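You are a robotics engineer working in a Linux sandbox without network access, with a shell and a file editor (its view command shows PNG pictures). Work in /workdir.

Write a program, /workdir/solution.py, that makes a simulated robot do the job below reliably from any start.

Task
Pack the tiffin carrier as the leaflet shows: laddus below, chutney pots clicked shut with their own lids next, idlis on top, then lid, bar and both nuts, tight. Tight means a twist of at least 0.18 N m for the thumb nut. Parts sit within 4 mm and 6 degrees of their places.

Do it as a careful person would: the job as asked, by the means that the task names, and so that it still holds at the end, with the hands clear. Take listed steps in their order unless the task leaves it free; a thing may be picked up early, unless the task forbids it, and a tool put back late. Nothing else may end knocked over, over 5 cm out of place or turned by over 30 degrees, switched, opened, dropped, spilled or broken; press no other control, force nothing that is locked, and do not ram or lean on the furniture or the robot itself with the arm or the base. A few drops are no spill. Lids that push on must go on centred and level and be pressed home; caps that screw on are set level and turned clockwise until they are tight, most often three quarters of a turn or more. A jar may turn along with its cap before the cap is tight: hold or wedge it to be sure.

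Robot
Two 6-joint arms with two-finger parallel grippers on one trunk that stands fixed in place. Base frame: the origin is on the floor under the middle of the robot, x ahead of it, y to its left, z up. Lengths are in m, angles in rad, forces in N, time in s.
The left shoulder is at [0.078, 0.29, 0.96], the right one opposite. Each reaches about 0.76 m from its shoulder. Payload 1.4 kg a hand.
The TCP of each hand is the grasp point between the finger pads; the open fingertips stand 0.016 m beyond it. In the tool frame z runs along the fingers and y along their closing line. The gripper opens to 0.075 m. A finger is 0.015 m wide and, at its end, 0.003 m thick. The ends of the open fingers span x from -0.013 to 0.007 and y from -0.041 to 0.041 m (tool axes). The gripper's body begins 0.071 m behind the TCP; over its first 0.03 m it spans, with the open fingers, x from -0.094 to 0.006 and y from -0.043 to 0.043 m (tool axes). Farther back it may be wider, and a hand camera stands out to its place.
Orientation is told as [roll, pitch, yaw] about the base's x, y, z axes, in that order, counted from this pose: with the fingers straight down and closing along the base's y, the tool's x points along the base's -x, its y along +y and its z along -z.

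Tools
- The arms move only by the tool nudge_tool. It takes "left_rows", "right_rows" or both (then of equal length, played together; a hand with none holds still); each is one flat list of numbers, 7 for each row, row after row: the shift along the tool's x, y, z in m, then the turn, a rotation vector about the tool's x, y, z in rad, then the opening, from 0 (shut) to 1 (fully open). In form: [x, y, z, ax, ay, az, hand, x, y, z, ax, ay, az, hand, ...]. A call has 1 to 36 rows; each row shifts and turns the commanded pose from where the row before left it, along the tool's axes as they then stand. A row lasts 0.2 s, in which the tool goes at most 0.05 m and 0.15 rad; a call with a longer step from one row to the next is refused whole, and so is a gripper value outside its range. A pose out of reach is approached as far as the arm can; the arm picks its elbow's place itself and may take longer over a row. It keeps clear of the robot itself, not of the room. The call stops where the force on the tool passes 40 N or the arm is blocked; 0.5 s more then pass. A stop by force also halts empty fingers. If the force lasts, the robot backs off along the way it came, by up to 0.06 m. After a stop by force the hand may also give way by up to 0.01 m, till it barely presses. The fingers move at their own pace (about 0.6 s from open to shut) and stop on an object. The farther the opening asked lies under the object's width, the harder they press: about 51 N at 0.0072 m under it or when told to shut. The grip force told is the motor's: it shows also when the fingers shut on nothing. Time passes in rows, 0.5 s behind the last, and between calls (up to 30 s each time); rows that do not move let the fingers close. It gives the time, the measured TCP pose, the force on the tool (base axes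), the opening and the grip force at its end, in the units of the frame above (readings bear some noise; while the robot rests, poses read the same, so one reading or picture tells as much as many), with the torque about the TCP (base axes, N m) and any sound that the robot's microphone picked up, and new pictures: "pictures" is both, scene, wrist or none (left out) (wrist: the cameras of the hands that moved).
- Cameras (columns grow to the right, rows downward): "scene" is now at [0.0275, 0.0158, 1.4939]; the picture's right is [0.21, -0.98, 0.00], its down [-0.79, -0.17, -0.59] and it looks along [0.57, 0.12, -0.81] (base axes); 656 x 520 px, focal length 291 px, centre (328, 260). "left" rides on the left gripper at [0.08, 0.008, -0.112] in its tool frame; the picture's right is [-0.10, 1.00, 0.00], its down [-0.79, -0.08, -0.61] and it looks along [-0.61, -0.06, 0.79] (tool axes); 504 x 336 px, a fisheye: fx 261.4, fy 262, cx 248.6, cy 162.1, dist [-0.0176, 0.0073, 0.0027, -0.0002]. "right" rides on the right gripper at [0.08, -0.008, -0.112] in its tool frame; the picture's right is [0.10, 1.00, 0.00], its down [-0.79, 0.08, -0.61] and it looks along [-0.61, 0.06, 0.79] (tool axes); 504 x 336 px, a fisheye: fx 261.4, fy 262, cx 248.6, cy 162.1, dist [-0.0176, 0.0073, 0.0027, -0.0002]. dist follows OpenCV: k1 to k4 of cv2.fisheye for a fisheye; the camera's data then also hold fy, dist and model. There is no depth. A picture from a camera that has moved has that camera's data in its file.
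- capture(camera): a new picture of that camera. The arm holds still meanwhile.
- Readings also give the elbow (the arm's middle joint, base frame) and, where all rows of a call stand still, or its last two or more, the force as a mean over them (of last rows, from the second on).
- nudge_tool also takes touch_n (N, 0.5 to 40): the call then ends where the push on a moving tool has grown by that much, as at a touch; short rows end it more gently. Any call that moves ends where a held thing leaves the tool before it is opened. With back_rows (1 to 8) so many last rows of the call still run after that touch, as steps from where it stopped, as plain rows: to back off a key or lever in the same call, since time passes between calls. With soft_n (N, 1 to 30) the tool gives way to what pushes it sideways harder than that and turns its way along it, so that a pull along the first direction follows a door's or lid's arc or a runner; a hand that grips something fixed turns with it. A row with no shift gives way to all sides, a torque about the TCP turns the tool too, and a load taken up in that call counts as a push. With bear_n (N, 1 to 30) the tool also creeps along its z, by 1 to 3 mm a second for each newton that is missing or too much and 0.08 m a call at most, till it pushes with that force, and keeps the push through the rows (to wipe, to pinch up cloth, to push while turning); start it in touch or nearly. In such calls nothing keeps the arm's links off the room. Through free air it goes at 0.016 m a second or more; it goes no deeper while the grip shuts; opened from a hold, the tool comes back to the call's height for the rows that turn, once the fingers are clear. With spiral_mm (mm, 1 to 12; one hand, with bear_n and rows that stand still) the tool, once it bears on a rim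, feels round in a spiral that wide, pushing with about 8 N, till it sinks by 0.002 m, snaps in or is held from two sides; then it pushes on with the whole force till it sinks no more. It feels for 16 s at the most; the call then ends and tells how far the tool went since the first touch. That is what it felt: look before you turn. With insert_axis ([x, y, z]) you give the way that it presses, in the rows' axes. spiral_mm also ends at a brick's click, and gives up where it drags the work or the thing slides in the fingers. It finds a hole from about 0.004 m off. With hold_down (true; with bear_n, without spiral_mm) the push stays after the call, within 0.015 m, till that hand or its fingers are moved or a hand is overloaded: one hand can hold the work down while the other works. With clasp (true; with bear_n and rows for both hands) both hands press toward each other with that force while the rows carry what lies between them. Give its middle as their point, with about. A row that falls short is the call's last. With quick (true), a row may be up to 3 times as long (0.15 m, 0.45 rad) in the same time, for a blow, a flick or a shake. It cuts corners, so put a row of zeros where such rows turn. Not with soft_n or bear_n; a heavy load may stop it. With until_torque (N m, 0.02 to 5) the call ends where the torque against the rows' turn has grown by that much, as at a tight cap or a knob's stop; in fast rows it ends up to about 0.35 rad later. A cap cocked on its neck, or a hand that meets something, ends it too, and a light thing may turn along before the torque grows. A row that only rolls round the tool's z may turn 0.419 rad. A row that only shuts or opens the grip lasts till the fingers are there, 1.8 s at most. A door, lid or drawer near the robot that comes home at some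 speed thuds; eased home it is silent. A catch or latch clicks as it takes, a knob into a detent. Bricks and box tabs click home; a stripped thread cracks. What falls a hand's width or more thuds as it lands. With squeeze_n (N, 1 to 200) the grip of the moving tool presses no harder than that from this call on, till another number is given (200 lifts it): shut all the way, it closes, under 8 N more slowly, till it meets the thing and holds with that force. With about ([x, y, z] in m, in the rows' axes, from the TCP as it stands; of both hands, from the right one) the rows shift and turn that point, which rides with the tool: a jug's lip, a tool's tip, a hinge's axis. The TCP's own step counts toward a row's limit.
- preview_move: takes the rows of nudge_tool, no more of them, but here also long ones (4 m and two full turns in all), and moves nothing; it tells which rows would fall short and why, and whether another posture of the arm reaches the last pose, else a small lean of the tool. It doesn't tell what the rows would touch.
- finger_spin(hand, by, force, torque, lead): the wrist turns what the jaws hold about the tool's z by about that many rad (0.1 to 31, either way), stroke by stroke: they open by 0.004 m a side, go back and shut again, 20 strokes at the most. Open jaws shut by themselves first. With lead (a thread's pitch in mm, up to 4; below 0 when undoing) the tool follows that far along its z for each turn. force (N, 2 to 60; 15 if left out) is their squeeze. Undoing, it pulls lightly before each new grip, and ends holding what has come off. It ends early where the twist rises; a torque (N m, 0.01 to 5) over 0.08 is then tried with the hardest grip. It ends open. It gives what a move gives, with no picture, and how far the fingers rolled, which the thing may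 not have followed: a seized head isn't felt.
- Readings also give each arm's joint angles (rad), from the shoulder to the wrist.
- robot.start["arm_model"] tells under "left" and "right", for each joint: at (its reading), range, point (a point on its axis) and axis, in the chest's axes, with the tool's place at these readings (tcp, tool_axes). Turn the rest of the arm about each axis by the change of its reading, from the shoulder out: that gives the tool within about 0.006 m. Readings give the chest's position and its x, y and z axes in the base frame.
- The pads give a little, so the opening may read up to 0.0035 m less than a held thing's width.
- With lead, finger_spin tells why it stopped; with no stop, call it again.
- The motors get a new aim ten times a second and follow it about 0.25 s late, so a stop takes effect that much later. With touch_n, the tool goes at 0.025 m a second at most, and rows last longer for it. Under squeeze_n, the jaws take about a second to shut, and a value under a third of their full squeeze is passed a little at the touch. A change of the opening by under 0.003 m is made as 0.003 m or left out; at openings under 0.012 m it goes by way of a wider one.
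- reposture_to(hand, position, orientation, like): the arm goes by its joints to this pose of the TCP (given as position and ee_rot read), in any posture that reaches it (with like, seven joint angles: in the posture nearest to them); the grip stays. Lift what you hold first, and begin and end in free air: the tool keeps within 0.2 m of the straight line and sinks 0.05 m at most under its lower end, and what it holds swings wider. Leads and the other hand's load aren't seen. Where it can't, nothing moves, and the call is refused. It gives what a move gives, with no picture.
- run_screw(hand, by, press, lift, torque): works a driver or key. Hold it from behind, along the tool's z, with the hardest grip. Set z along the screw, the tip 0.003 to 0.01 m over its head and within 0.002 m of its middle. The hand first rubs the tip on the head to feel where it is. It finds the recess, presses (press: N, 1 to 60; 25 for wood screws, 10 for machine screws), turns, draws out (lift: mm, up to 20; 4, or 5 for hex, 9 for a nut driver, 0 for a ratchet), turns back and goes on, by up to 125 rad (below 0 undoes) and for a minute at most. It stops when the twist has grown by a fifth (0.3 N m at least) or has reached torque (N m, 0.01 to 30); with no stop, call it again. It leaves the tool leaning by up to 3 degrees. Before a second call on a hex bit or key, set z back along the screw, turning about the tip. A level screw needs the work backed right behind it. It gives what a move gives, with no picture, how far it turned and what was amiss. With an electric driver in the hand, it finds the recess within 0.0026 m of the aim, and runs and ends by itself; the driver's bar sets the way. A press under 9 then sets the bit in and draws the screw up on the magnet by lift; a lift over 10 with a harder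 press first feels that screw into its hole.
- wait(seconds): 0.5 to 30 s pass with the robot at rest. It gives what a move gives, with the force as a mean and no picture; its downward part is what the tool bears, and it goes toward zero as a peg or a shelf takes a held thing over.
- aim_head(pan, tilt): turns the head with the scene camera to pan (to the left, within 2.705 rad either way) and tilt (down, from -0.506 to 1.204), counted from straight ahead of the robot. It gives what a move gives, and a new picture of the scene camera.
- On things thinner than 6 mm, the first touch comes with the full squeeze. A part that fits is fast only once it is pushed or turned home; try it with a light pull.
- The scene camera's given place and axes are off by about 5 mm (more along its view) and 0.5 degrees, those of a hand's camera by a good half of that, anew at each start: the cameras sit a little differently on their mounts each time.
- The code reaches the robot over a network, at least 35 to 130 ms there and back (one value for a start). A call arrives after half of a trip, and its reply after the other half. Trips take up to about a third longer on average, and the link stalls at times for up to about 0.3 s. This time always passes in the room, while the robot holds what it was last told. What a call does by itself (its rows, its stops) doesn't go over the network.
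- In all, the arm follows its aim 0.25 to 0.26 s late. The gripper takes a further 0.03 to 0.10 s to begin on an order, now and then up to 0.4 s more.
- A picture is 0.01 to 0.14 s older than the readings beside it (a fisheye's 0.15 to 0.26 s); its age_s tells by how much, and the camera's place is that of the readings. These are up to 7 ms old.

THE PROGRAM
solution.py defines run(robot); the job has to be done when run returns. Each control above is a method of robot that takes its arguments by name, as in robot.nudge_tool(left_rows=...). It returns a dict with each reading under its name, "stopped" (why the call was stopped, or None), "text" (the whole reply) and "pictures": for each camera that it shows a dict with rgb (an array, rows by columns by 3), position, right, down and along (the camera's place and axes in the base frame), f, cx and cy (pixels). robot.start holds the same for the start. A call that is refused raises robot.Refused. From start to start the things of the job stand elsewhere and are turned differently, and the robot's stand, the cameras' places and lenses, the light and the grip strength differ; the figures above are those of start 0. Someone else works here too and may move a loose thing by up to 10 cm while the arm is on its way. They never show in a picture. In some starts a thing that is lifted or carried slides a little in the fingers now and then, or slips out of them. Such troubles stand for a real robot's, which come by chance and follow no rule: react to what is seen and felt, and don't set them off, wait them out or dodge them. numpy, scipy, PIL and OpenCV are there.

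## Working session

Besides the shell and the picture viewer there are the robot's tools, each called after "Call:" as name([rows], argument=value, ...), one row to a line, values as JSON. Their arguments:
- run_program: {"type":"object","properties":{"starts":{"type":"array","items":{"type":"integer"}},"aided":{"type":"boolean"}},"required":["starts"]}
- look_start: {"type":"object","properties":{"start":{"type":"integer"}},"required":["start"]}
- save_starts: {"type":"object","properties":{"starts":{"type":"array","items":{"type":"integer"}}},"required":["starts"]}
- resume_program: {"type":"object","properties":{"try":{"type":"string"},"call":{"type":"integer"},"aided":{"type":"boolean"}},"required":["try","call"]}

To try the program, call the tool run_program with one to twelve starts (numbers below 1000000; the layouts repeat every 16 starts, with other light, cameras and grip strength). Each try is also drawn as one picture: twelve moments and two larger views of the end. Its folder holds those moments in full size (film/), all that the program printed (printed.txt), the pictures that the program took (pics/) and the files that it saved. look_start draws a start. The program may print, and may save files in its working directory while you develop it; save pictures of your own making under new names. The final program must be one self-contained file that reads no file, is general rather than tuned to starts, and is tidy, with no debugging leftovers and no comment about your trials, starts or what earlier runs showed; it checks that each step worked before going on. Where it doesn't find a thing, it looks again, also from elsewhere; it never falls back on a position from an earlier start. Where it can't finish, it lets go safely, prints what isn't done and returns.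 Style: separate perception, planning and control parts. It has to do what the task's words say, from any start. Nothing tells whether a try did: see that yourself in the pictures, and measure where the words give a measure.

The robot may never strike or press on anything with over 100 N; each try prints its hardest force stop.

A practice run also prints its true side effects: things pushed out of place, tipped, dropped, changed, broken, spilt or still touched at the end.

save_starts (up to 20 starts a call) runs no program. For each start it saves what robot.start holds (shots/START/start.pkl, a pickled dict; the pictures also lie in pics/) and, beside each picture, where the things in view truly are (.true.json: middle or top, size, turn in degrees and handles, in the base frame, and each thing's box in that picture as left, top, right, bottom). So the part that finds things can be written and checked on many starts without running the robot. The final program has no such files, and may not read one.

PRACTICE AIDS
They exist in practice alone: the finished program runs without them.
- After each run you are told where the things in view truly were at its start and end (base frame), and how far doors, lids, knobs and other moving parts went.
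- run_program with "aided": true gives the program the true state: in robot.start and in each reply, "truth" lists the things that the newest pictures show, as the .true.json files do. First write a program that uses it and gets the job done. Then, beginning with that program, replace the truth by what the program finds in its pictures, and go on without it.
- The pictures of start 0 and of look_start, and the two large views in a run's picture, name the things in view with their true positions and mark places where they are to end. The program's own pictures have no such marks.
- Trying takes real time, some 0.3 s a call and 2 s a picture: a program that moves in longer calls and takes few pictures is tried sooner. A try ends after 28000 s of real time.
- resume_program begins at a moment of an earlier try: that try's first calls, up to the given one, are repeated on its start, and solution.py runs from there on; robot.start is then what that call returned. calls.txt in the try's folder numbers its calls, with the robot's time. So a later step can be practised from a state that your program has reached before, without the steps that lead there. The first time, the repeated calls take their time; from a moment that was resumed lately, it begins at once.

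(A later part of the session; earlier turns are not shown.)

```bash
cd /workdir; cat src/a_geometry.py src/b_arm.py src/c_parts.py
```

```text
import cv2
import numpy as np
from scipy import ndimage
from scipy.spatial.transform import Rotation


class Setback(Exception):
    """Something did not go as planned; the step may be tried again."""


class Stopped(Setback):
    """The robot ended a move early."""


# =====================================================================================
# Geometry helpers. A pose is a 4 x 4 matrix; lengths are in m, angles in rad.
# =====================================================================================

EX, EY, EZ = np.eye(3)
FINGERS_DOWN = np.diag([-1.0, 1.0, -1.0])


def unit(v):
    v = np.asarray(v, float)
    return v / (np.linalg.norm(v, axis=-1, keepdims=True) + 1e-12)


def wrap(angle, period=2 * np.pi):
    return (angle + period / 2) % period - period / 2


def heading(angle):
    angle = np.asarray(angle, float)
    return np.stack([np.cos(angle), np.sin(angle), np.zeros_like(angle)], -1)


def bearing(v):
    return float(np.arctan2(v[1], v[0]))


def skew(v):
    return np.array([[0.0, -v[2], v[1]], [v[2], 0.0, -v[0]], [-v[1], v[0], 0.0]])


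def turn(vector):
    """Rotation matrix of a rotation vector."""
    return cv2.Rodrigues(np.asarray(vector, float).reshape(3, 1))[0]


def turn_vector(R):
    """Rotation vector of a rotation matrix."""
    s = np.array([R[2, 1] - R[1, 2], R[0, 2] - R[2, 0], R[1, 0] - R[0, 1]]) / 2
    sine, cosine = np.linalg.norm(s), (R[0, 0] + R[1, 1] + R[2, 2] - 1) / 2
    if cosine < -0.9:
        return Rotation.from_matrix(R).as_rotvec()
    return s * (np.arctan2(sine, cosine) / sine) if sine > 1e-9 else s


def orthonormal(M):
    U, _, V = np.linalg.svd(M)
    return U @ V


def pose(R=None, p=None):
    T = np.eye(4)
    if R is not None:
        T[:3, :3] = R
    if p is not None:
        T[:3, 3] = p
    return T


def flat_pose(x, y, z, yaw=0.0):
    return pose(turn(EZ * yaw), (x, y, z))


def inverse(T):
    return pose(T[:3, :3].T, -T[:3, :3].T @ T[:3, 3])


def apply(T, points):
    return np.asarray(points, float) @ T[:3, :3].T + T[:3, 3]


def shifted(T, by):
    return pose(T[:3, :3], T[:3, 3] + by)


def yaw_of(T):
    return bearing(T[:3, 0])


def lean_of(T):
    return float(np.arccos(np.clip(T[2, 2], -1, 1)))


def small_move(x):
    """Pose of a small move, given as shift and rotation vector."""
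    return pose(turn(x[3:6]), x[:3])


def move_of(T):
    return np.r_[T[:3, 3], turn_vector(T[:3, :3])]


def adjoint(T):
    """Carries a small move from the frame T into its parent frame."""
    A = np.zeros((6, 6))
    A[:3, :3] = A[3:, 3:] = T[:3, :3]
    A[:3, 3:] = skew(T[:3, 3]) @ T[:3, :3]
    return A


def blend(A, B, t):
    return pose(A[:3, :3] @ turn(t * turn_vector(A[:3, :3].T @ B[:3, :3])), A[:3, 3] + t * (B[:3, 3] - A[:3, 3]))


def gap(A, B):
    """Distance and angle between two poses."""
    return (float(np.linalg.norm(A[:3, 3] - B[:3, 3])),
            float(np.linalg.norm(turn_vector(A[:3, :3].T @ B[:3, :3]))))


def turned_about(T, point, vector):
    R = turn(vector)
    return pose(R, point - R @ point) @ T


def about(axis, angles):
    """Stack of rotations about one of the coordinate axes."""
    angles = np.asarray(angles, float)
    R = np.zeros(angles.shape + (3, 3))
    i, j = (axis + 1) % 3, (axis + 2) % 3
    R[..., axis, axis] = 1
    R[..., i, i] = R[..., j, j] = np.cos(angles)
    R[..., j, i] = np.sin(angles)
    R[..., i, j] = -R[..., j, i]
    return R


def hand_pose(c):
    """Hand poses from rows of x, y, z, roll, pitch, yaw; at zero angles the fingers point down."""
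    c = np.asarray(c, float)
    T = np.zeros(c.shape[:-1] + (4, 4))
    T[..., :3, :3] = about(2, c[..., 5]) @ about(1, c[..., 4]) @ about(0, c[..., 3]) @ FINGERS_DOWN
    T[..., :3, 3] = c[..., :3]
    T[..., 3, 3] = 1
    return T


def hand_coordinates(T):
    return np.r_[T[:3, 3], Rotation.from_matrix(T[:3, :3] @ FINGERS_DOWN).as_euler("xyz")]


def grid(*axes):
    """All combinations of the given values, one in each row."""
    return np.stack(np.meshgrid(*axes, indexing="ij"), -1).reshape(-1, len(axes)).astype(float)


# =====================================================================================
# Arm model: ideal kinematics, and the errors that lie between readings and real hand.
# =====================================================================================

JOINT_SLOTS = [0, 1, 3, 4, 5, 6]
MAX_OPENING = 0.075


def read_pose(reply, hand):
    return hand_pose([*reply[hand + "_position"], *reply[hand + "_ee_rot"]])


def camera_pose(shot):
    axes = np.array([shot["right"], shot["down"], shot["along"]], float).T
    return pose(orthonormal(axes), shot["position"])


def finger_spheres():
    """Spheres (x, y, z, radius) that fill the finger on the tool's +y side when it is shut."""
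    spheres = []
    for z in (14.5, 11, 7, 3, -2, -7, -12, -18, -25, -33, -42, -54):
        r = np.interp(z, (-65, -50, -12, 16), (11, 10.5, 3, 1.5))
        back = np.interp(z, (-45, -32, 16), (-88, -55, -8)) + 1.2 * r
        count = int((7.5 - r - back) / max(5, 1.3 * r)) + 2
        spheres += [(x, r, z, r) for x in np.linspace(back, 7.5 - r, count)]
    spheres += [(x, 17, -60, 5) for x in np.linspace(-84, 4, 12)]
    return np.array(spheres) / 1000


FINGER = finger_spheres()
PALM = np.vstack([grid(np.linspace(-78, -10, 5), np.linspace(-29, 29, 4), [-82], [17]),
                  grid(np.linspace(-88, 0, 12), [-39, 39], [-72, -94], [6]),
                  grid([-88, 0], np.linspace(-32, 32, 9), [-72, -94], [6]),
                  grid([-44], [0], [-110, -130, -150], [31])]) / 1000
CAMERA_BOOM = np.vstack([grid(np.linspace(-10, 65, 7), [0], [-126], [10]), [[85, 0, -122, 23]]]) / 1000


def hand_spheres(opening):
    """The gripper and its camera, in the tool frame."""
    finger = FINGER + [0, opening / 2, 0, 0]
    return np.vstack([finger, finger * [1, -1, 1, 1], PALM, CAMERA_BOOM])


def carried(T, spheres):
    """Spheres after a move by a pose, or by each of a stack of poses."""
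    centres = spheres[:, :3] @ np.swapaxes(T[..., :3, :3], -1, -2) + T[..., None, :3, 3]
    return np.concatenate([centres, np.broadcast_to(spheres[:, 3:], centres.shape[:-1] + (1,))], -1)


class Kinematics:
    """Closed-form kinematics of a yaw-pitch-pitch-pitch-yaw-roll arm; works on stacks."""

    def __init__(self, start, hand):
        model = start["arm_model"][hand]
        chest = np.array(start["chest position"], float)
        points = np.array(model["point"])[JOINT_SLOTS] + chest
        axes = unit(np.array(model["axis"])[JOINT_SLOTS])
        tool = pose(orthonormal(np.array(model["tool_axes"]).T), np.array(model["tcp"]) + chest)
        self.limits = np.array(model["range"])[JOINT_SLOTS]
        self.shoulder = np.r_[points[0, :2], points[1, 2]]
        wrist = points[4] + axes[4] * ((points[5] - points[4]) @ axes[4])
        self.links = [np.linalg.norm(b - a) for a, b in
                      zip([self.shoulder, *points[1:4]], [*points[1:4], wrist])]
        self.wrist = apply(inverse(tool), wrist) * [1, 0, 1]
        self.sign, self.zero = np.ones(6), np.zeros(6)
        ideal = self.solve(tool)
        self.sign = np.sign((self.chain(ideal)[2] * axes).sum(1))
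        self.zero = ideal - self.sign * np.array(model["at"])[JOINT_SLOTS]

    def chain(self, q):
        """Tool pose, and a point and the direction of each joint's axis."""
        c = np.asarray(q) * self.sign + self.zero
        swing = about(2, c[..., 0])
        upper, fore, wrist = (swing @ about(1, c[..., 1:k].sum(-1)) for k in (2, 3, 4))
        p1 = self.shoulder + self.links[0] * swing[..., 0]
        p2 = p1 + self.links[1] * upper[..., 2]
        p3 = p2 + self.links[2] * fore[..., 0]
        p4 = p3 - self.links[3] * wrist[..., 2]
        R = wrist @ about(0, c[..., 4]) @ about(2, c[..., 5])
        T = np.zeros(c.shape[:-1] + (4, 4))
        T[..., :3, :3] = R @ FINGERS_DOWN
        T[..., :3, 3] = p4 - T[..., :3, :3] @ self.wrist
        T[..., 3, 3] = 1
        points = np.stack([0 * p1 + self.shoulder, p1, p2, p3, p4, p4], -2)
        axes = np.stack([swing[..., 2]] + [swing[..., 1]] * 3 + [wrist[..., 0], R[..., 2]], -2)
        return T, points, axes * self.sign[:, None]

    def tool(self, q):
        return self.chain(q)[0]

    def solve(self, T):
        """Joint angles for a tool pose; NaN where it is out of reach."""
        w = T[..., :3, 3] + T[..., :3, :3] @ self.wrist - self.shoulder
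        c0 = np.arctan2(w[..., 1], w[..., 0])
        M = about(2, -c0) @ T[..., :3, :3] @ FINGERS_DOWN
        c4 = np.arcsin(np.clip(-M[..., 1, 2], -1, 1))
        c5 = np.arctan2(M[..., 1, 0], M[..., 1, 1])
        pitch = np.arctan2(M[..., 0, 2], M[..., 2, 2])
        ahead = np.hypot(w[..., 0], w[..., 1]) - self.links[0] + self.links[3] * np.sin(pitch)
        up = w[..., 2] + self.links[3] * np.cos(pitch)
        a, b, d = self.links[1], self.links[2], np.hypot(ahead, up)
        with np.errstate(invalid="ignore"):
            c1 = np.arctan2(ahead, up) - np.arccos((a * a + d * d - b * b) / (2 * a * d))
        fore = np.arctan2(a * np.cos(c1) - up, ahead - a * np.sin(c1))
        c = np.stack([c0, c1, fore - c1, pitch - fore, c4, c5], -1)
        return (c - self.zero) * self.sign

    def slack(self, q):
        """Least distance of any joint from its end, the stretched elbow included."""
        room = np.minimum(q - self.limits[:, 0], self.limits[:, 1] - q).min(-1)
        bend = q[..., 2] * self.sign[2] + self.zero[2] + np.pi / 2
        return np.nan_to_num(np.minimum(room, (bend - 0.3) / 3), nan=-1.0)

    def weight_torques(self, q):
        """Rough torque of the links' weight about each joint."""
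        T, P, A = self.chain(q)
        hand = T[..., :3, 3] + T[..., :3, :3] @ [-0.04, 0.0, -0.09]
        middles = np.concatenate([(P[..., :5, :] + P[..., 1:, :]) / 2, hand[..., None, :]], -2)
        weights = 9.81 * np.array([0.0, 1.2, 1.0, 0.45, 0.4, 0.9])
        borne = np.triu(np.tile(weights, (6, 1)))
        lever = borne @ middles - borne.sum(1)[:, None] * P
        return (np.cross(lever, -EZ) * A).sum(-1)


class ArmModel:
    """Where the hand and its camera really are, given the readings and learnt errors."""

    OFFSET, BASE, SAG, PLAY, DRIFT, MOUNT = (slice(6 * i, 6 * i + 6) for i in range(6))
    USUAL = np.r_[np.zeros(12), 0.0, 0.0006, 0.0005, 0.005, 0.005, 0.0,
                  0.0025, 0.0, 0.0, 0.0005, 0.002, 0.001, np.zeros(12)]
    DRIFT_SPREAD = np.array([0.0005] * 3 + [0.002] * 3)
    SPREAD = np.r_[0.015, 0.02, 0.02, 0.05, 0.04, 0.05,
                   0.012, 0.008, 0.008, 0.015, 0.025, 0.015,
                   0.0, 0.001, 0.0015, 0.005, 0.005, 0.0,
                   0.0015, 0.0005, 0.0005, 0.001, 0.001, 0.001,
                   DRIFT_SPREAD,
                   0.003, 0.003, 0.003, 0.004, 0.004, 0.004]

    def __init__(self, start, hand):
        self.hand = hand
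        self.kin = Kinematics(start, hand)
        self.errors = self.USUAL.copy()
        self.side = np.zeros(6)
        self.q = np.array(start[hand + "_joint angles"])[JOINT_SLOTS]
        self.read(start)
        self.stated_mount = inverse(read_pose(start, hand)) @ camera_pose(start["pictures"][hand])

    def read(self, reply, way=()):
        """Takes new readings; way lists joint angles that were passed since the last."""
        q = np.array(reply[self.hand + "_joint angles"])[JOINT_SLOTS]
        T, P, A = self.kin.chain(q)
        told = read_pose(reply, self.hand)
        J = np.vstack([np.cross(A, T[:3, 3] - P).T / 1e-4, A.T / 4e-4, np.eye(6) / 8e-4])
        miss = np.r_[(told[:3, 3] - T[:3, 3]) / 1e-4, turn_vector(told[:3, :3] @ T[:3, :3].T) / 4e-4, np.zeros(6)]
        for passed in [*way, q + np.linalg.lstsq(J, miss, rcond=None)[0]]:
            self.side = self.side_after(self.side, passed - self.q)
            self.q = passed
        self.opening = float(reply[self.hand + "_grip_width"])

    def side_after(self, side, step):
        """Which flank of its play each joint lies on (-1 to 1) after a step."""
        return np.clip(side + step / np.maximum(self.errors[self.PLAY], 0.001), -1, 1)

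    def base(self):
        at = pose(p=self.kin.shoulder)
        return at @ small_move(self.errors[self.BASE]) @ inverse(at)

    def bend(self, q, side):
        e = self.errors
        return e[self.OFFSET] + e[self.SAG] * self.kin.weight_torques(q) - e[self.PLAY] * side

    def tool(self, q=None):
        q = self.q if q is None else q
        return self.base() @ self.kin.tool(q + self.bend(q, self.side)) @ small_move(self.errors[self.DRIFT])

    def mount(self):
        return self.stated_mount @ small_move(self.errors[self.MOUNT])

    def camera(self):
        return self.tool() @ self.mount()

    def solve(self, T, side=0.0):
        """Readings at which the real hand is at T."""
        links = self.kin.solve(inverse(self.base()) @ T @ inverse(small_move(self.errors[self.DRIFT])))
        return links - self.bend(links - self.errors[self.OFFSET], side)

    def slack(self, T):
        return self.kin.slack(self.solve(T))

    def link_spheres(self, q):
        """Spheres that fill the arm from its shoulder to its wrist."""
        P = apply(self.base(), self.kin.chain(q + self.errors[self.OFFSET])[1])
        ahead = unit(np.cross(P[..., 4, :] - P[..., 3, :], np.cross(P[..., 2, :] - P[..., 1, :],
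                                                                    P[..., 3, :] - P[..., 2, :])))
        centres = [P[..., j, :] + t * (P[..., j + 1, :] - P[..., j, :]) for j in (1, 2) for t in np.arange(6) / 6]
        centres += [P[..., 3, :], P[..., 4, :], P[..., 4, :] + 0.045 * ahead]
        radii = np.array([0.055] * 7 + [0.045] * 6 + [0.038, 0.032])
        centres = np.stack(centres, -2)
        return np.concatenate([centres, np.broadcast_to(radii[:, None], centres.shape[:-1] + (1,))], -1)

    def spheres(self):
        return np.vstack([carried(self.tool(), hand_spheres(self.opening)), self.link_spheres(self.q)])

    def sensitivity(self):
        """How the real hand moves (base axes) with each of the errors."""
        _, P, A = self.kin.chain(self.q + self.bend(self.q, self.side))
        joints = adjoint(self.base()) @ np.vstack([np.cross(P, A).T, A.T])
        return np.hstack([joints, adjoint(pose(p=self.kin.shoulder)), joints * self.kin.weight_torques(self.q),
                          -joints * self.side, adjoint(self.tool()), np.zeros((6, 6))])


# =====================================================================================
# The parts. Each has its origin in the middle of its underside and its x along the
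# line of the rods. An outline is a list of edges: points, directions along the edge,
# outward directions, and the shade in which the part stands out from what lies behind.
# Its bulk is a list of upright cans: x, y, inner radius, outer radius, bottom, top.
# =====================================================================================

TABLE_Z = 0.74
TRAY_HALF_X, TRAY_HALF_Y, TRAY_RIM, TRAY_FLOOR = 0.160, 0.155, 0.0146, 0.004
ROD_X, ROD_R, ROD_TOP, THREAD_START = 0.0685, 0.0029, 0.181, 0.161
PLATE_R, PLATE_H, LUG_X, LUG_Y = 0.0603, 0.005, 0.079, 0.012
TIN_R, TIN_H, TIN_WALL, TIN_FLOOR, TIN_FOOT, DIVIDER_H = 0.0586, 0.048, 0.002, 0.005, 0.003, 0.017
EAR_R, HOLE_R, EAR_H, TIN_EAR_Z, LID_EAR_Z = 0.0088, 0.0035, 0.003, 0.0446, 0.0061
LID_R, LID_EDGE, KNOB_R, KNOB_TOP = 0.0586, 0.0037, 0.0169, 0.0185
LADDU_R, LADDU_CUP = 0.0172, 0.002
IDLI_R, IDLI_H = 0.0192, 0.023
POT_R, POT_FOOT, POT_H, SEAT_X, SEAT_R, SEAT_H = 0.0215, 0.0207, 0.0266, 0.027, 0.024, 0.009
CAP_R, CAP_H = 0.0244, 0.010
BAR_X, BAR_Y, BAR_TOP, BAR_HOLE_R = 0.0788, 0.0107, 0.016, 0.0036
HANDLE_X, HANDLE_R, HANDLE_Z, STAY_X = 0.021, 0.007, 0.048, 0.024
NUT_R, NUT_H, BORE_R = 0.0129, 0.014, 0.003


def ring(centre, radius, shade, count, arc=(0.0, 2 * np.pi), out=1):
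    a = arc[0] + (arc[1] - arc[0]) * (np.arange(count) + 0.5) / count
    return centre + radius * heading(a), heading(a + np.pi / 2), out * heading(a), shade


def line(a, b, out, shade, count):
    a, b = np.asarray(a, float), np.asarray(b, float)
    t = (np.arange(count)[:, None] + 0.5) / count
    return a + t * (b - a), np.tile(unit(b - a), (count, 1)), np.tile(unit(out), (count, 1)), shade


def cylinder_sides(eye, a, b, radius, shade, count):
    """The two straight edges of a cylinder's silhouette."""
    axis = unit(b - a)
    toward = eye - a - axis * ((eye - a) @ axis)
    cosine = min(radius / np.linalg.norm(toward), 1.0)
    outs = [cosine * unit(toward) + s * np.sqrt(1 - cosine ** 2) * np.cross(axis, unit(toward)) for s in (1, -1)]
    return [line(a + radius * out, b + radius * out, out, shade, count) for out in outs]


def rounded(eye, radius, height, shade, count, arc=np.pi):
    """Silhouette of a ball, or of a disc with a round edge, up to an angle either side of its top."""
    centre = EZ * height / 2
    view = unit(eye - centre)
    side = unit(np.cross(EZ + 0.001 * EX, view))
    a = arc * (2 * np.arange(count)[:, None] + 1 - count) / count
    out = np.cos(a) * np.cross(view, side) + np.sin(a) * side
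    for _ in range(3):
        points = centre + (radius - height / 2) * unit(out * [1, 1, 0]) + height / 2 * out
        rays = unit(eye - points)
        out = unit(out - rays * (out * rays).sum(1, keepdims=True))
    return points, np.cross(rays, out), out, shade


def upright_outline(eye, foot, top, height, shade):
    """Silhouette of a squat upright cylinder or cone."""
    a = bearing(eye)
    return [ring(EZ * height, top, shade, 22, (a + 1.7, a + 2 * np.pi - 1.7)),
            ring(EZ * 0.0, foot, shade, 18, (a - 1.35, a + 1.35))]


def ear_edges(z):
    edges = []
    for a in (0.0, np.pi):
        centre = ROD_X * heading(a) + EZ * z
        edges += [ring(centre, EAR_R, "steel", 18, (a - 2.2, a + 2.2)), ring(centre, HOLE_R, "steel", 10, out=-1)]
    return edges


def rim_edges(radius, z):
    return [ring(EZ * z, radius, "steel", 36, (a + 0.2, a + np.pi - 0.2)) for a in (0.0, np.pi)]


class Part:
    name = ""
    period = None       # turn after which the part looks the same; None if it is round
    radius = 0.0
    height = 0.0
    face = 0.0          # height at which it shows as a patch of its colour
    colour = "grey"
    weight = 0.0

    def __repr__(self):
        return self.name

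    def outline(self, eye):
        raise NotImplementedError

    def cans(self):
        return [(0, 0, 0, self.radius, 0, self.height)]


class Tray(Part):
    name, period, radius, height, colour = "tray", np.pi, TRAY_HALF_X, TRAY_RIM, "purple"

    def outline(self, eye):
        x, y, z, c = TRAY_HALF_X, TRAY_HALF_Y, TRAY_RIM, 0.025
        return ([line((s * x, c - y, z), (s * x, y - c, z), s * EX, "purple", 24) for s in (1, -1)]
                + [line((c - x, s * y, z), (x - c, s * y, z), s * EY, "purple", 24) for s in (1, -1)])

    def cans(self):
        return []


class Frame(Part):
    name, period, radius, height, face = "frame", np.pi, PLATE_R, PLATE_H, PLATE_H

    def outline(self, eye):
        edges = [ring(EZ * PLATE_H, PLATE_R, "steel", 30, (a + 0.3, a + np.pi - 0.3)) for a in (0.0, np.pi)]
        for s in (1, -1):
            near, end, foot = (np.array([s * x, 0, PLATE_H]) for x in (PLATE_R + 0.003, LUG_X, ROD_X))
            edges.append(line(end - 0.009 * EY, end + 0.009 * EY, s * EX, "steel", 5))
            edges += [line(near + t * LUG_Y * EY, end + t * LUG_Y * EY, t * EY, "steel", 5) for t in (1, -1)]
            thread, tip = (foot + EZ * (z - PLATE_H) for z in (THREAD_START, ROD_TOP))
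            edges += cylinder_sides(eye, thread + 0.002 * EZ, tip - 0.002 * EZ, ROD_R, "steel", 8)
            edges.append(ring(tip, 0.7 * ROD_R, "steel", 3, bearing(foot - eye) + np.array([-0.6, 0.6])))
        return edges

    def cans(self):
        return ([(0, 0, 0, PLATE_R, 0, PLATE_H)]
                + [(s * ROD_X, 0, 0, r, 0, z) for s in (1, -1) for r, z in ((LUG_Y, PLATE_H), (ROD_R, ROD_TOP))])


class Tin(Part):
    name, period, radius, height, face = "tin", np.pi, TIN_R, TIN_H, TIN_H

    def outline(self, eye):
        return rim_edges(TIN_R, TIN_H) + ear_edges(TIN_EAR_Z)

    def cans(self):
        return ([(0, 0, TIN_R - TIN_WALL, TIN_R, 0, TIN_H), (0, 0, 0, TIN_R, 0, TIN_FLOOR)]
                + [(s * ROD_X, 0, HOLE_R, EAR_R, TIN_EAR_Z - EAR_H, TIN_EAR_Z) for s in (1, -1)])


class Lid(Part):
    name, period, radius, height, face = "lid", np.pi, LID_R, KNOB_TOP, LID_EDGE

    def outline(self, eye):
        return rim_edges(LID_R, LID_EDGE) + ear_edges(LID_EAR_Z)

    def cans(self):
        return ([(0, 0, 0, LID_R, 0, LID_EDGE), (0, 0, 0, KNOB_R, 0, KNOB_TOP)]
                + [(s * ROD_X, 0, HOLE_R, EAR_R, LID_EAR_Z - EAR_H, LID_EAR_Z) for s in (1, -1)])


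class Laddu(Part):
    name, radius, height, face, colour = "laddu", LADDU_R, 2 * LADDU_R, LADDU_R, "orange"

    def outline(self, eye):
        return [rounded(eye, LADDU_R, 2 * LADDU_R, "orange", 32)]

    def cans(self):
        return [(0, 0, 0, LADDU_R * r, 0, LADDU_R * (1 + h)) for r, h in ((1, 0.4), (0.85, 0.75), (0.55, 1))]


class Idli(Part):
    name, radius, height, face, colour = "idli", IDLI_R, IDLI_H, IDLI_H / 2, "white"

    def outline(self, eye):
        return [rounded(eye, IDLI_R, IDLI_H, "pale", 30, 2.3)]

    def cans(self):
        return [(0, 0, 0, IDLI_R, 0, 0.7 * IDLI_H), (0, 0, 0, 0.75 * IDLI_R, 0, IDLI_H)]


class Pot(Part):
    radius, height, face = POT_R, POT_H, POT_H / 2

    def __init__(self, colour):
        self.name, self.colour = colour + " pot", colour

    def outline(self, eye):
        return upright_outline(eye, POT_FOOT, POT_R, POT_H, self.colour)


class Cap(Part):
    radius, height, face = CAP_R, CAP_H, CAP_H / 2

    def __init__(self, colour):
        self.name, self.colour = colour + " pot lid", colour

    def outline(self, eye):
        return upright_outline(eye, CAP_R, CAP_R, CAP_H, self.colour)


class Bar(Part):
    name, period, radius, height, face = "bar", np.pi, BAR_Y, BAR_TOP, BAR_TOP

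    def outline(self, eye):
        x, y, z = BAR_X, BAR_Y, BAR_TOP
        edges = [line((-x, s * y, z), (x, s * y, z), s * EY, "steel", 24) for s in (1, -1)]
        edges += [line((s * x, -y, z), (s * x, y, z), s * EX, "steel", 8) for s in (1, -1)]
        edges += [ring(np.array([s * ROD_X, 0, z]), BAR_HOLE_R, "dark", 10) for s in (1, -1)]
        ends = [np.array([s * 0.8 * HANDLE_X, 0, HANDLE_Z]) for s in (1, -1)]
        return edges + cylinder_sides(eye, *ends, HANDLE_R, "dark", 8)

    def cans(self):
        return ([(x, 0, 0, BAR_Y, 0, BAR_TOP) for x in np.linspace(-ROD_X, ROD_X, 9)]
                + [(x, 0, 0, HANDLE_R, HANDLE_Z - HANDLE_R, HANDLE_Z + HANDLE_R) for x in np.linspace(-0.018, 0.018, 5)])


class Nut(Part):
    name, radius, height, face, colour = "nut", NUT_R, NUT_H, NUT_H / 2, "black"

    def outline(self, eye):
        a = bearing(eye)
        return [ring(EZ * NUT_H, NUT_R, "steel", 22, (a + 1.3, a + 2 * np.pi - 1.3)),
                ring(EZ * NUT_H, BORE_R, "dark", 10), ring(EZ * 0.0, NUT_R, "dark", 10, (a - 1.2, a + 1.2))]
```

```bash
cd /workdir; cat src/d_picture.py
```

```text
# =====================================================================================
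# Perception 1: single pictures. Finds the edges of a part and fits its pose to them.
# =====================================================================================

SHADES = {"orange": (0.7, 0.0, -0.7), "pale": (0.0, 0.7, -0.7), "green": (-0.5, 0.8, -0.3),
          "red": (0.8, -0.4, -0.4), "purple": (-0.5, -0.3, 0.8), "dark": (-0.4, -0.3, -0.7)}
SHADE_ROW = {name: i for i, name in enumerate([*SHADES, "steel"])}
TRAY_RGB = np.array([105.0, 92.0, 141.0])
HUES = {"purple": (0.13, 0.40), "wood": (0.33, -0.25), "orange": (0.56, -0.85), "red": (0.95, 0.0),
        "green": (-0.45, -0.5), "grey": (0.0, 0.0)}     # log of red and of blue over green
LEAST_CONTRAST = np.array([5.0, 2.5, 3.0, 4.0, 6.0, 7.0, 2.5])   # of an edge, for each shade
PIXEL_NOISE = 0.5


def joined(edges):
    points, along, out = (np.vstack([edge[i] for edge in edges]) for i in range(3))
    return points, along, out, np.concatenate([np.full(len(edge[0]), SHADE_ROW[edge[3]]) for edge in edges])


def hidden(points, eye, cans, margin):
    """Which points cannot be seen from the eye because a can, grown by the margin, is in the way."""
    if len(cans) == 0:
        return np.zeros(len(points), bool)
    d = (eye - points)[:, None]
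    o = points[:, None, :2] - cans[:, :2]
    a, b, c = (d[..., :2] ** 2).sum(-1) + 1e-12, (o * d[..., :2]).sum(-1), (o ** 2).sum(-1)

    def crossing(radius):
        root = np.sqrt(np.maximum(b * b - a * (c - np.maximum(radius, 0) ** 2), 0))
        return (-b - root) / a, (-b + root) / a

    rise = np.maximum(d[..., 2], 1e-6)
    first, last = crossing(cans[:, 3] + margin)
    first = np.maximum(np.maximum(first, (cans[:, 4] - margin - points[:, 2:]) / rise), 0)
    last = np.minimum(np.minimum(last, (cans[:, 5] + margin - points[:, 2:]) / rise), 1)
    bore_first, bore_last = crossing(np.where(cans[:, 2] > 0, cans[:, 2] - margin, 0))
    return ((first < last) & ~((first >= bore_first) & (last <= bore_last))).any(1)


def colour_gains(shot):
    """Gains that give the trays their usual colour, and the number of pixels they rest on."""
    rgb = cv2.GaussianBlur(np.asarray(shot["rgb"], np.float32)[..., :3], (0, 0), 1.5)
    r, g, b = np.moveaxis(np.log(rgb + 6), 2, 0)
    purple = (r + b - 2 * g > 0.3) & (b > r) & (g > 3.5)
    if purple.sum() < 500:
        return np.ones(3), 0
    return TRAY_RGB / np.median(rgb[purple], 0), int(purple.sum())


class Picture:
    def __init__(self, camera, shot, gains):
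        self.camera = camera
        self.stated = camera_pose(shot)
        self.focal = np.array([shot["f"], shot.get("fy", shot["f"])], float)
        self.centre = np.array([shot["cx"], shot["cy"]], float)
        self.fisheye = shot.get("dist")
        self.rgb = cv2.GaussianBlur(np.asarray(shot["rgb"], np.float32)[..., :3], (0, 0), 0.7) * np.float32(gains)
        chroma = np.linalg.norm(self.rgb - self.rgb.mean(2, keepdims=True), axis=2)
        self.shades = np.vstack([self.rgb @ np.float32(v) for v in SHADES.values()] + [-chroma])
        self.free = np.zeros(self.rgb.shape[:2], np.uint8)
        self.free[3:-3, 3:-3] = 1
        if self.fisheye is not None:
            v, u = np.indices(self.free.shape)
            self.free[np.hypot(u - self.centre[0], v - self.centre[1]) > self.focal[0]] = 0

    def lens(self, angle):
        square, k = np.minimum(angle ** 2, 2.5), self.fisheye
        return 1 + square * (k[0] + square * (k[1] + square * (k[2] + square * k[3])))

    def pixel(self, points):
        """Pixels of points that are given in the camera's frame."""
        if self.fisheye is None:
            return points[..., :2] / np.maximum(points[..., 2:], 1e-3) * self.focal + self.centre
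        r = np.hypot(points[..., 0], points[..., 1]) + 1e-12
        angle = np.arctan2(r, points[..., 2])
        return points[..., :2] * (angle * self.lens(angle) / r)[..., None] * self.focal + self.centre

    def ray(self, pixels):
        m = (np.asarray(pixels, float) - self.centre) / self.focal
        if self.fisheye is None:
            return unit(np.concatenate([m, np.ones_like(m[..., :1])], -1))
        angle = r = np.linalg.norm(m, axis=-1) + 1e-12
        for _ in range(4):
            angle = r / self.lens(angle)
        return np.concatenate([m * (np.sin(angle) / r)[..., None], np.cos(angle)[..., None]], -1)

    def cover(self, spheres, margin):
        """Marks what lies behind these spheres (camera's frame) as out of sight."""
        distance = np.linalg.norm(spheres[:, :3], axis=1)
        near = (spheres[:, 2] > 0.25 * distance) & (distance > 1.3 * spheres[:, 3])
        sizes = self.focal[0] * spheres[:, 3] / (distance if self.fisheye is not None else np.abs(spheres[:, 2]) + 1e-6)
        for at, size in zip(self.pixel(spheres[near, :3]), sizes[near]):
            cv2.circle(self.free, (int(round(at[0])), int(round(at[1]))), int(1.05 * size + margin), 0, -1)

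    def index(self, pixels):
        return tuple(np.clip(np.round(pixels[..., i]), 0, self.free.shape[1 - i] - 1).astype(int) for i in (1, 0))

    def is_free(self, pixels):
        return self.free[self.index(pixels)] > 0

    def has_colour(self, pixels, colour):
        rgb = self.rgb[self.index(pixels)]
        level, logs = rgb.mean(-1), np.log(rgb + 6)
        hue = logs[..., [0, 2]] - logs[..., 1:2]
        nearest = np.array(list(HUES))[np.linalg.norm(hue[..., None, :] - list(HUES.values()), axis=-1).argmin(-1)]
        if colour == "white":
            return (nearest == "grey") & (level > 115)
        if colour == "black":
            return ((nearest == "grey") | (nearest == "purple")) & (level < 60)
        return nearest == colour

    def line_strength(self, points, across):
        """How clearly a thin line runs through these points (camera's frame)."""
        at = [self.pixel(points + k * across) for k in (-0.003, -0.0007, 0.0007, 0.003)]
        levels = np.log(np.array([self.rgb[self.index(a)].mean(-1) + 10 for a in at]))
        return np.abs(np.diff(levels, axis=0)).sum(0) - np.abs(levels[0] - levels[3]), self.is_free(at[1])

    def shade_at(self, pixels, rows):
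        rows_each = self.free.shape[0]
        v = np.clip(pixels[..., 1], 0, rows_each - 1) + rows * rows_each
        return cv2.remap(self.shades, np.float32(pixels[..., 0]), np.float32(v), cv2.INTER_LINEAR,
                         borderMode=cv2.BORDER_REPLICATE)

    def project_edges(self, points, along, out):
        """Pixels, tangents and outward normals of edge points given in the camera's frame."""
        at = self.pixel(points)
        tangent = unit(self.pixel(points + 1e-4 * along) - at)
        normal = tangent[..., ::-1] * [1, -1]
        normal *= np.sign((normal * (self.pixel(points + 1e-4 * out) - at)).sum(-1, keepdims=True) + 1e-15)
        return at, tangent, normal

    def seek_edges(self, at, tangent, normal, rows, reach):
        """How far outward the best edge lies from each pixel, within reach; NaN where there is none."""
        steps = np.arange(-reach - 1.5, reach + 1.6, 0.5)
        scan = at[:, None] + steps[:, None] * normal[:, None]
        profile = sum(self.shade_at(scan + k * tangent[:, None], rows[:, None]) for k in (-1.2, 0.0, 1.2)) / 3
        fall, steps = (profile[:, :-4] - profile[:, 4:]) / 2, steps[3:-3]
        before, middle, after = fall[:, :-2], fall[:, 1:-1], fall[:, 2:]
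        peak = (middle >= before) & (middle > after) & (middle > LEAST_CONTRAST[rows, None]) & self.is_free(scan[:, 3:-3])
        score = np.where(peak, middle, 0) * np.exp(-0.5 * (steps / reach) ** 2)
        best = np.arange(len(at)), score.argmax(1)
        fine = 0.25 * (before - after)[best] / np.minimum((before - 2 * middle + after)[best], -1e-6)
        return np.where(score[best] > 0, steps[best[1]] + fine, np.nan)


def rough_tray_pose(picture, guess, doubt):
    """The pose near a poor guess that has purple inside the tray's rim and wood round it, and its doubt."""
    points, _, out, _ = joined(Tray().outline(None))
    pixels = np.moveaxis(np.indices(picture.free.shape)[::-1], 0, -1)
    signs = (np.float32(picture.has_colour(pixels, "purple")) - picture.has_colour(pixels, "wood")) * picture.free
    dice, best, spread = np.random.default_rng(0), np.zeros(6), 1.5 * doubt
    for margin in (0.024, 0.016, 0.010, 0.007, 0.005, 0.004):
        offs = dice.multivariate_normal(best, spread, 700, check_valid="ignore")
        R = Rotation.from_rotvec(offs[:, 3:]).as_matrix().transpose(0, 2, 1)
        scores = -0.002 * (offs @ np.linalg.pinv(doubt) * offs).sum(1)
        for k in (-1.0, -0.4, 0.4, 1.0):
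            seen = apply(guess, (points + k * margin * out) @ R + offs[:, None, :3])
            scores -= np.sign(k) * signs[picture.index(picture.pixel(seen))].mean(1) / 4
        elite = offs[np.argsort(-scores)[:35]]
        best, spread = elite.mean(0), 1.5 * np.cov(elite.T) + 0.002 * doubt
    return guess @ small_move(best), spread + 0.01 * doubt


class Sighting:
    """The pose of a part in the camera's frame, fitted to its edges in one picture."""

    def __init__(self, picture, part, guess, doubt, shown):
        self.pose, self.support, self.share = guess, 0, 0.0
        self.expected = 0
        reach = None
        while reach != 2.0:
            R = self.pose[:3, :3]
            points, along, out, rows = (a[shown] for a in joined(part.outline(inverse(self.pose)[:3, 3])))
            seen = apply(self.pose, points)
            at, tangent, normal = picture.project_edges(seen, along @ R.T, out @ R.T)
            scale = picture.focal[0] / np.linalg.norm(seen, axis=1)
            if reach is None:
                reach = self.first_reach(points, scale, doubt)
            else:
                reach = max(0.6 * reach, 2.0)
            free = picture.is_free(at)
            offset = picture.seek_edges(at, tangent, normal, rows, reach)
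            found = free & ~np.isnan(offset)
            self.expected = int(free.sum())
            if found.sum() < 6:
                return
            edge = at[found] + offset[found, None] * normal[found]
            planes = unit(np.cross(picture.ray(edge), along[found] @ R.T))
            planes *= (np.sign((planes * (out[found] @ R.T)).sum(1)) * scale[found])[:, None]
            spacing = np.median(np.linalg.norm(np.diff(at, axis=0), axis=1))
            for width in (reach / 2, reach / 3, max(reach / 5, 0.6)):
                miss = (planes * apply(self.pose, points[found])).sum(1)
                local = planes @ self.pose[:3, :3]
                J = np.c_[local, np.cross(points[found], local)]
                weight = min(spacing / 3, 1.0) / (1 + (miss / (2 * width)) ** 2) ** 2 / max(width * 0.8, PIXEL_NOISE) ** 2
                H, slope = self.information(J, miss, weight, normal[found])
                moved = move_of(inverse(guess) @ self.pose)
                step = doubt @ np.linalg.solve(np.eye(6) + H @ doubt, H @ moved - slope) - moved
                self.pose = guess @ small_move(moved + step)
        values, axes = np.linalg.eigh(H)
        sure = values > 1e-9 * values[-1]
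        self.rows = (axes[:, sure] * np.sqrt(values[sure])).T
        self.rest = -(axes[:, sure] / np.sqrt(values[sure])).T @ (slope + H @ step)
        self.support = int((np.abs(miss + J @ step) < 0.8).sum())
        self.share = self.support / self.expected

    @staticmethod
    def first_reach(points, scale, doubt):
        spread = [np.trace(G @ doubt @ G.T) for G in (np.c_[np.eye(3), -skew(p)] for p in points[::7])]
        return float(np.clip(2.0 * np.sqrt(max(spread)) * np.median(scale), 3.5, 40.0))

    @staticmethod
    def information(J, miss, weight, normals):
        """Normal equations, less what a common bias of the edges or of the shape could explain."""
        bias = np.c_[0.25 * np.ones(len(J)), 0.12 * normals, J * np.r_[[0.00012] * 3, [0.002] * 3]]
        A = np.c_[J, miss]
        cross = A.T @ (bias * weight[:, None])
        M = A.T @ (A * weight[:, None]) - cross @ np.linalg.solve(np.eye(9) + bias.T @ (bias * weight[:, None]), cross.T)
        return M[:6, :6], M[:6, 6]
```

```bash
cd /workdir; cat src/e_world.py
```

```text
# =====================================================================================
# Perception 2: the world. One Kalman filter holds the errors of both arms, of the scene
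# camera and of every thing's pose, so each picture calibrates the robot as well.
# =====================================================================================

HANDS = ("left", "right")
CELL = 0.002
GOOD_SHARE = 0.5


def other_hand(hand):
    return HANDS[1 - HANDS.index(hand)]


def on_level(shift, yaw):
    """Spread of a pose that may change only by sliding on a level top."""
    return np.array([shift, shift, 0.0, 0.0, 0.0, yaw])


def all_round(shift, angle):
    return np.array([shift] * 3 + [angle] * 3)


class Thing:
    def __init__(self, part, T, slot):
        self.part = part
        self.pose = T           # in the holder's tool frame while it is held, else in the base frame
        self.slot = slot
        self.holder = None
        self.packed = False     # moves along with the frame
        self.covered = False    # no longer worth looking for
        self.lost = False
        self.sight = "unseen"   # in the last picture: "seen", "missed" or "unseen"
        self.share = 0.0
        self.credit = 0         # times seen, less times missed

    def __repr__(self):
        return self.part.name


class World:
    def __init__(self, start):
        self.arms = {hand: ArmModel(start, hand) for hand in HANDS}
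        self.slots = {"left": slice(0, 36), "right": slice(36, 72), "scene": slice(72, 78)}
        self.doubt = np.diag(np.r_[ArmModel.SPREAD, ArmModel.SPREAD, 0.005, 0.005, 0.008, [0.01] * 3] ** 2)
        self.scene_error = np.zeros(6)
        self.last_q = {hand: arm.q for hand, arm in self.arms.items()}
        self.gains = {camera: (np.ones(3), 0) for camera in self.slots}
        self.things = []

    # ---- state ----

    def add(self, part, T, spread):
        n = len(self.doubt)
        self.things.append(Thing(part, T, slice(n, n + 6)))
        self.doubt = np.pad(self.doubt, (0, 6))
        self.doubt[n:, n:] = np.diag(spread ** 2)
        return self.things[-1]

    def remove(self, thing):
        self.things.remove(thing)
        self.doubt[thing.slot] = 0
        self.doubt[:, thing.slot] = 0

    def state(self):
        return (self.doubt.copy(), self.scene_error, [arm.errors.copy() for arm in self.arms.values()],
                [thing.pose for thing in self.things])

    def restore(self, state):
        """Forgets what was learnt since that state."""
        self.doubt, self.scene_error = state[0].copy(), state[1]
        for arm, errors in zip(self.arms.values(), state[2]):
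            arm.errors = errors.copy()
        for thing, T in zip(self.things, state[3]):
            thing.pose = T

    def all(self, kind):
        return [thing for thing in self.things if isinstance(thing.part, kind)]

    def where(self, thing):
        return self.arms[thing.holder].tool() @ thing.pose if thing.holder else thing.pose

    def camera(self, picture):
        if picture.camera == "scene":
            return picture.stated @ small_move(self.scene_error)
        return self.arms[picture.camera].camera()

    def cans(self, without=(), kinds=Part):
        """Bulk of the things, in the base frame."""
        rows = [np.zeros((0, 6))]
        for thing in self.all(kinds):
            cans = np.array(thing.part.cans(), float).reshape(-1, 6)
            if thing not in without and not thing.lost:
                feet = apply(self.where(thing), cans[:, [0, 1, 4]])
                rows.append(np.c_[feet[:, :2], cans[:, 2:4], feet[:, 2], feet[:, 2] + cans[:, 5] - cans[:, 4]])
        return np.vstack(rows)

    def ground(self, point):
        """Height of the tray or table under a point."""
        for tray in self.all(Tray):
            x, y, _ = np.abs(apply(inverse(tray.pose), point))
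            if x < TRAY_HALF_X and y < TRAY_HALF_Y:
                return TABLE_Z + TRAY_FLOOR
        return TABLE_Z

    def hand_motion(self, hand):
        J = np.zeros((6, len(self.doubt)))
        if hand:
            J[:, self.slots[hand]] = self.arms[hand].sensitivity()
        return J

    def camera_motion(self, picture):
        J = self.hand_motion(picture.camera if picture.camera in HANDS else None)
        last = self.slots[picture.camera].stop
        J[:, last - 6:last] = adjoint(self.camera(picture))
        return J

    def relative_motion(self, thing, motion):
        """How a thing moves (in its own frame) with the state, against something that has this motion."""
        J = adjoint(inverse(self.where(thing))) @ (self.hand_motion(thing.holder) - motion)
        J[:, thing.slot] += np.eye(6)
        return J

    def correct(self, x):
        for hand, arm in self.arms.items():
            arm.errors = arm.errors + x[self.slots[hand]]
        self.scene_error = self.scene_error + x[self.slots["scene"]]
        for thing in self.things:
            thing.pose = thing.pose @ small_move(x[thing.slot])

    def loosen(self, things, spread, about_pose=None):
        """These things may have moved together by so much, in the axes of a pose (else of the first)."""
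        about_pose = self.where(things[0]) if about_pose is None else about_pose
        G = np.zeros((len(self.doubt), 6))
        for thing in things:
            G[thing.slot] = adjoint(inverse(self.where(thing)) @ about_pose) * spread
        self.doubt += G @ G.T

    def group(self, thing):
        return [thing] + [other for other in self.things if thing.packed and other.packed and other is not thing]

    def hand_over(self, thing, holder):
        """Lets a thing ride with a hand, or with the table if the holder is None."""
        T, J = self.where(thing), self.relative_motion(thing, self.hand_motion(holder))
        self.doubt[thing.slot] = J @ self.doubt
        self.doubt[:, thing.slot] = self.doubt @ J.T
        thing.holder = holder
        thing.pose = inverse(self.arms[holder].tool()) @ T if holder else T

    def put(self, thing, T, spread):
        """Sets a thing's pose (base frame) afresh."""
        thing.pose, thing.holder, thing.lost = T, None, False
        self.doubt[thing.slot] = 0
        self.doubt[:, thing.slot] = 0
        self.doubt[thing.slot, thing.slot] = np.diag(spread ** 2)

    def let_drift(self):
        """What the arm models do not explain changes as the arms move."""
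        for hand, arm in self.arms.items():
            keep = 0.98 * np.exp(-np.linalg.norm((arm.q - self.last_q[hand]) * [3, 3, 3, 2, 2, 1]))
            index = np.arange(len(self.doubt))[self.slots[hand]][ArmModel.DRIFT]
            arm.errors[ArmModel.DRIFT] *= keep
            self.doubt[index] *= keep
            self.doubt[:, index] *= keep
            self.doubt[index, index] += (1 - keep ** 2) * ArmModel.DRIFT_SPREAD ** 2
            self.last_q[hand] = arm.q

    # ---- pictures ----

    def develop(self, camera, shot):
        """Makes a picture of a shot: colours balanced, the robot masked out."""
        (old, weight), (new, count) = self.gains[camera], colour_gains(shot)
        if count:
            self.gains[camera] = (old * weight + new * count) / (weight + count), weight + count
        picture = Picture(camera, shot, self.gains[camera][0])
        self.let_drift()
        to_camera = inverse(self.camera(picture))
        for hand, arm in self.arms.items():
            if hand == camera:
                picture.cover(carried(to_camera @ arm.tool(), hand_spheres(arm.opening)[:-len(CAMERA_BOOM)]), 4)
            else:
                picture.cover(carried(to_camera, arm.spheres()), 5)
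        return picture

    def shown(self, picture, part, T, without):
        """Which points of a part's outline are in plain view at this pose."""
        camera = self.camera(picture)
        eye = apply(inverse(T), camera[:3, 3])
        points = joined(part.outline(eye))[0]
        seen = apply(inverse(camera) @ T, points)
        shown = (seen[:, 2] > 0.02) & (np.linalg.norm(seen, axis=1) < (1.5 if picture.camera == "scene" else 0.55))
        if (shown & picture.is_free(picture.pixel(seen))).sum() < 8:
            return np.zeros(len(points), bool)
        if part.period:
            shown &= ~hidden(points, eye, np.array(part.cans()), -0.0007)
        return shown & ~hidden(apply(T, points) + 0.0015 * EZ, camera[:3, 3], self.cans(without), 0.001)

    def observe(self, picture, tries=1):
        """Fits every known thing in the picture, the surest first, and learns from each."""
        for thing in sorted(self.things, key=lambda t: (t.holder != picture.camera, -t.part.radius)):
            thing.sight = "unseen"
            if not (thing.covered or thing.lost):
                self.track(picture, thing, tries)

    def track(self, picture, thing, tries=1):
        shown = self.shown(picture, thing.part, self.where(thing), [thing])
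        if not shown.any():
            return
        J = self.relative_motion(thing, self.camera_motion(picture))
        doubt = J @ self.doubt @ J.T + np.diag(on_level(0.001, 0.015 if thing.part.period else 0.0) ** 2)
        guess = inverse(self.camera(picture)) @ self.where(thing)
        if isinstance(thing.part, Tray) and np.trace(doubt[:3, :3]) > 0.005 ** 2:
            guess, doubt = rough_tray_pose(picture, guess, doubt)
        best, dice = None, np.random.default_rng(0)
        for attempt in range(tries):
            off = dice.multivariate_normal(np.zeros(6), doubt, check_valid="ignore") * (attempt > 0)
            sighting = Sighting(picture, thing.part, guess @ small_move(off), doubt, shown)
            if best is None or sighting.support > best.support:
                best = sighting
            if best.share > 0.7:
                break
        thing.share = best.share
        if best.expected < max(12, 0.2 * len(shown)):
            return
        if best.share >= GOOD_SHARE:
            thing.sight = "seen"
            thing.credit += 1
            self.fuse(picture, thing, best)
        elif best.share < 0.35:
            thing.sight = "missed"
            thing.credit -= 1

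    def fuse(self, picture, thing, sighting):
        def linearised():
            miss = move_of(inverse(self.where(thing)) @ self.camera(picture) @ sighting.pose)
            H = sighting.rows @ self.relative_motion(thing, self.camera_motion(picture))
            return sighting.rows @ miss + sighting.rest, H, H @ self.doubt @ H.T + np.eye(len(H))

        miss, H, S = linearised()
        if miss @ np.linalg.solve(S, miss) > 30:
            if thing.holder:
                self.loosen([thing], all_round(0.002, 0.04))
            elif thing.packed:
                self.loosen(self.group(thing), on_level(0.002, 0.02))
                self.loosen([thing], all_round(0.0005, 0.005) * (not isinstance(thing.part, Frame)))
            elif not isinstance(thing.part, Tray):
                self.loosen([thing], on_level(0.003, 0.03 if thing.part.period else 0.0))
            miss, H, S = linearised()
        noise = max(1.0, miss @ np.linalg.solve(S, miss) / 12)
        x = np.zeros(len(self.doubt))
        for _ in range(2):
            miss, H, S = linearised()
            gain = np.linalg.solve(S + (noise ** 2 - 1) * np.eye(len(H)), H @ self.doubt).T
            step = gain @ (miss + H @ x) - x
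            self.correct(step)
            x += step
        self.doubt -= gain @ H @ self.doubt
        self.doubt = (self.doubt + self.doubt.T) / 2

    # ---- finding things afresh ----

    def top_view(self, picture, colour, centre, half):
        """Cells on a level through the centre: their places, which have the colour, which are in view."""
        ticks = np.arange(-half, half, CELL)
        places = (grid(ticks, ticks, [0.0]) + centre).reshape(len(ticks), len(ticks), 3)
        seen = apply(inverse(self.camera(picture)), places)
        at = picture.pixel(seen)
        free = picture.is_free(at) & (seen[..., 2] > 0.02)
        return places, np.float32(free & picture.has_colour(at, colour)), np.float32(free)

    def find_trays(self, picture):
        """Poses of the trays that show in the picture."""
        places, purple, _ = self.top_view(picture, "purple", np.array([0.55, 0.0, TABLE_Z + TRAY_RIM]), 0.85)
        purple = cv2.morphologyEx(np.uint8(purple), cv2.MORPH_OPEN, np.ones((3, 3), np.uint8))
        labels, count = ndimage.label(ndimage.binary_closing(purple, iterations=3))
        poses = []
        for label in range(1, count + 1):
            points = np.float32(places[labels == label][:, :2])
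            if len(points) * CELL ** 2 > 0.025:
                (x, y), size, angle = cv2.minAreaRect(points)
                if 0.27 < min(size) and max(size) < 0.38:
                    poses.append(flat_pose(x, y, TABLE_Z, wrap(np.radians(angle), np.pi / 2)))
        return poses

    def patches(self, picture, part, centre, half):
        """Places and turns at which a patch of the part's colour has about its shape, the best first."""
        places, coloured, free = self.top_view(picture, part.colour, centre + EZ * part.face, half + 0.09)
        cans = np.array(part.cans(), float)
        size = int((np.abs(cans[:, 0]) + cans[:, 3]).max() / CELL) + 6
        cells = grid(*[np.arange(-size, size + 1) * CELL] * 2, [0.0])
        yaws = np.arange(0, part.period, np.pi / 18) if part.period else [0.0]
        scores = []
        for yaw in yaws:
            local = cells @ turn(EZ * yaw)
            outside = (np.linalg.norm(local[:, None, :2] - cans[:, :2], axis=2) - cans[:, 3]).min(1)
            score = 0.0
            for sign, kernel in ((1, (outside < 0) & (outside > -0.025)), (-1, (outside > 0.003) & (outside < 0.011))):
                kernel = np.float32(kernel.reshape(2 * size + 1, -1)) / kernel.sum()
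                score += sign * cv2.filter2D(coloured, -1, kernel) / np.maximum(cv2.filter2D(free, -1, kernel), 0.6)
            scores.append(score)
        best = np.max(scores, 0)
        near = np.abs(places - centre)[..., :2].max(-1) < half
        peaks = np.argwhere(near & (best > 0.22) & (best >= ndimage.maximum_filter(best, 11)))
        peaks = sorted(map(tuple, peaks), key=lambda cell: -best[cell])[:10]
        return [(places[cell], yaws[np.argmax([score[cell] for score in scores])]) for cell in peaks]

    def is_vacant(self, part, T):
        return not any(self.overlaps(part, T, other.part, other.pose) for other in self.things
                       if not (other.lost or other.holder))

    def find(self, picture, part, centre, half, level=None):
        """Poses at which a part that is not yet known shows near a place, the clearest first."""
        level_at = self.ground if level is None else lambda point: level
        found = []
        for place, yaw in self.patches(picture, part, np.r_[centre[:2], level_at(centre)], half):
            T = flat_pose(*place[:2], level_at(place), yaw)
            if not self.is_vacant(part, T):
                continue
            camera, shown = self.camera(picture), self.shown(picture, part, T, [])
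            if shown.sum() < 0.4 * len(shown):
                continue
            doubt = np.diag(np.array([0.004, 0.004, 0.001, 0.004, 0.004, 0.1 if part.period else 0.0]) ** 2)
            sighting = Sighting(picture, part, inverse(camera) @ T, doubt, shown)
            if sighting.share > 0.6 and sighting.expected > 0.4 * len(shown):
                T = camera @ sighting.pose
                found.append((sighting.support, flat_pose(*T[:2, 3], level_at(place), yaw_of(T))))
        return [T for _, T in sorted(found, key=lambda pair: -pair[0])]

    @staticmethod
    def overlaps(part, T, other, other_T):
        if isinstance(other, Tray) or not -other.height + 0.005 < other_T[2, 3] - T[2, 3] < part.height - 0.005:
            return False
        return any(np.linalg.norm((apply(other_T, [x, y, 0]) - T[:3, 3])[:2]) < 0.8 * (r + part.radius)
                   for x, y, _, r, _, _ in other.cans() if not (other.height > part.height + 0.01 and r > 0.05
                                                                and T[2, 3] > other_T[2, 3] + 0.001))

    def seat_evidence(self, picture, tin):
        """Positive where a tin shows the two seats of the pots, negative where it shows dividers."""
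        T = inverse(self.camera(picture)) @ self.where(tin)
        eye = inverse(T)[:3, 3]
        seats = [ring(np.array([s * SEAT_X, 0, SEAT_H]), SEAT_R, "steel", 40) for s in (1, -1)]
        walls = [line(-0.05 * a + EZ * DIVIDER_H, 0.05 * a + EZ * DIVIDER_H, b, "steel", 40) for a, b in ((EX, EY), (EY, EX))]
        means = []
        for points, _, out, _ in (joined(seats), joined(walls)):
            strength, free = picture.line_strength(apply(T, points), out @ T[:3, :3].T)
            free &= ~hidden(points, eye, np.array(tin.part.cans()), 0.001)
            if free.sum() < 20:
                return 0.0
            means.append(np.median(strength[free]))
        return float(means[0] - means[1])
```

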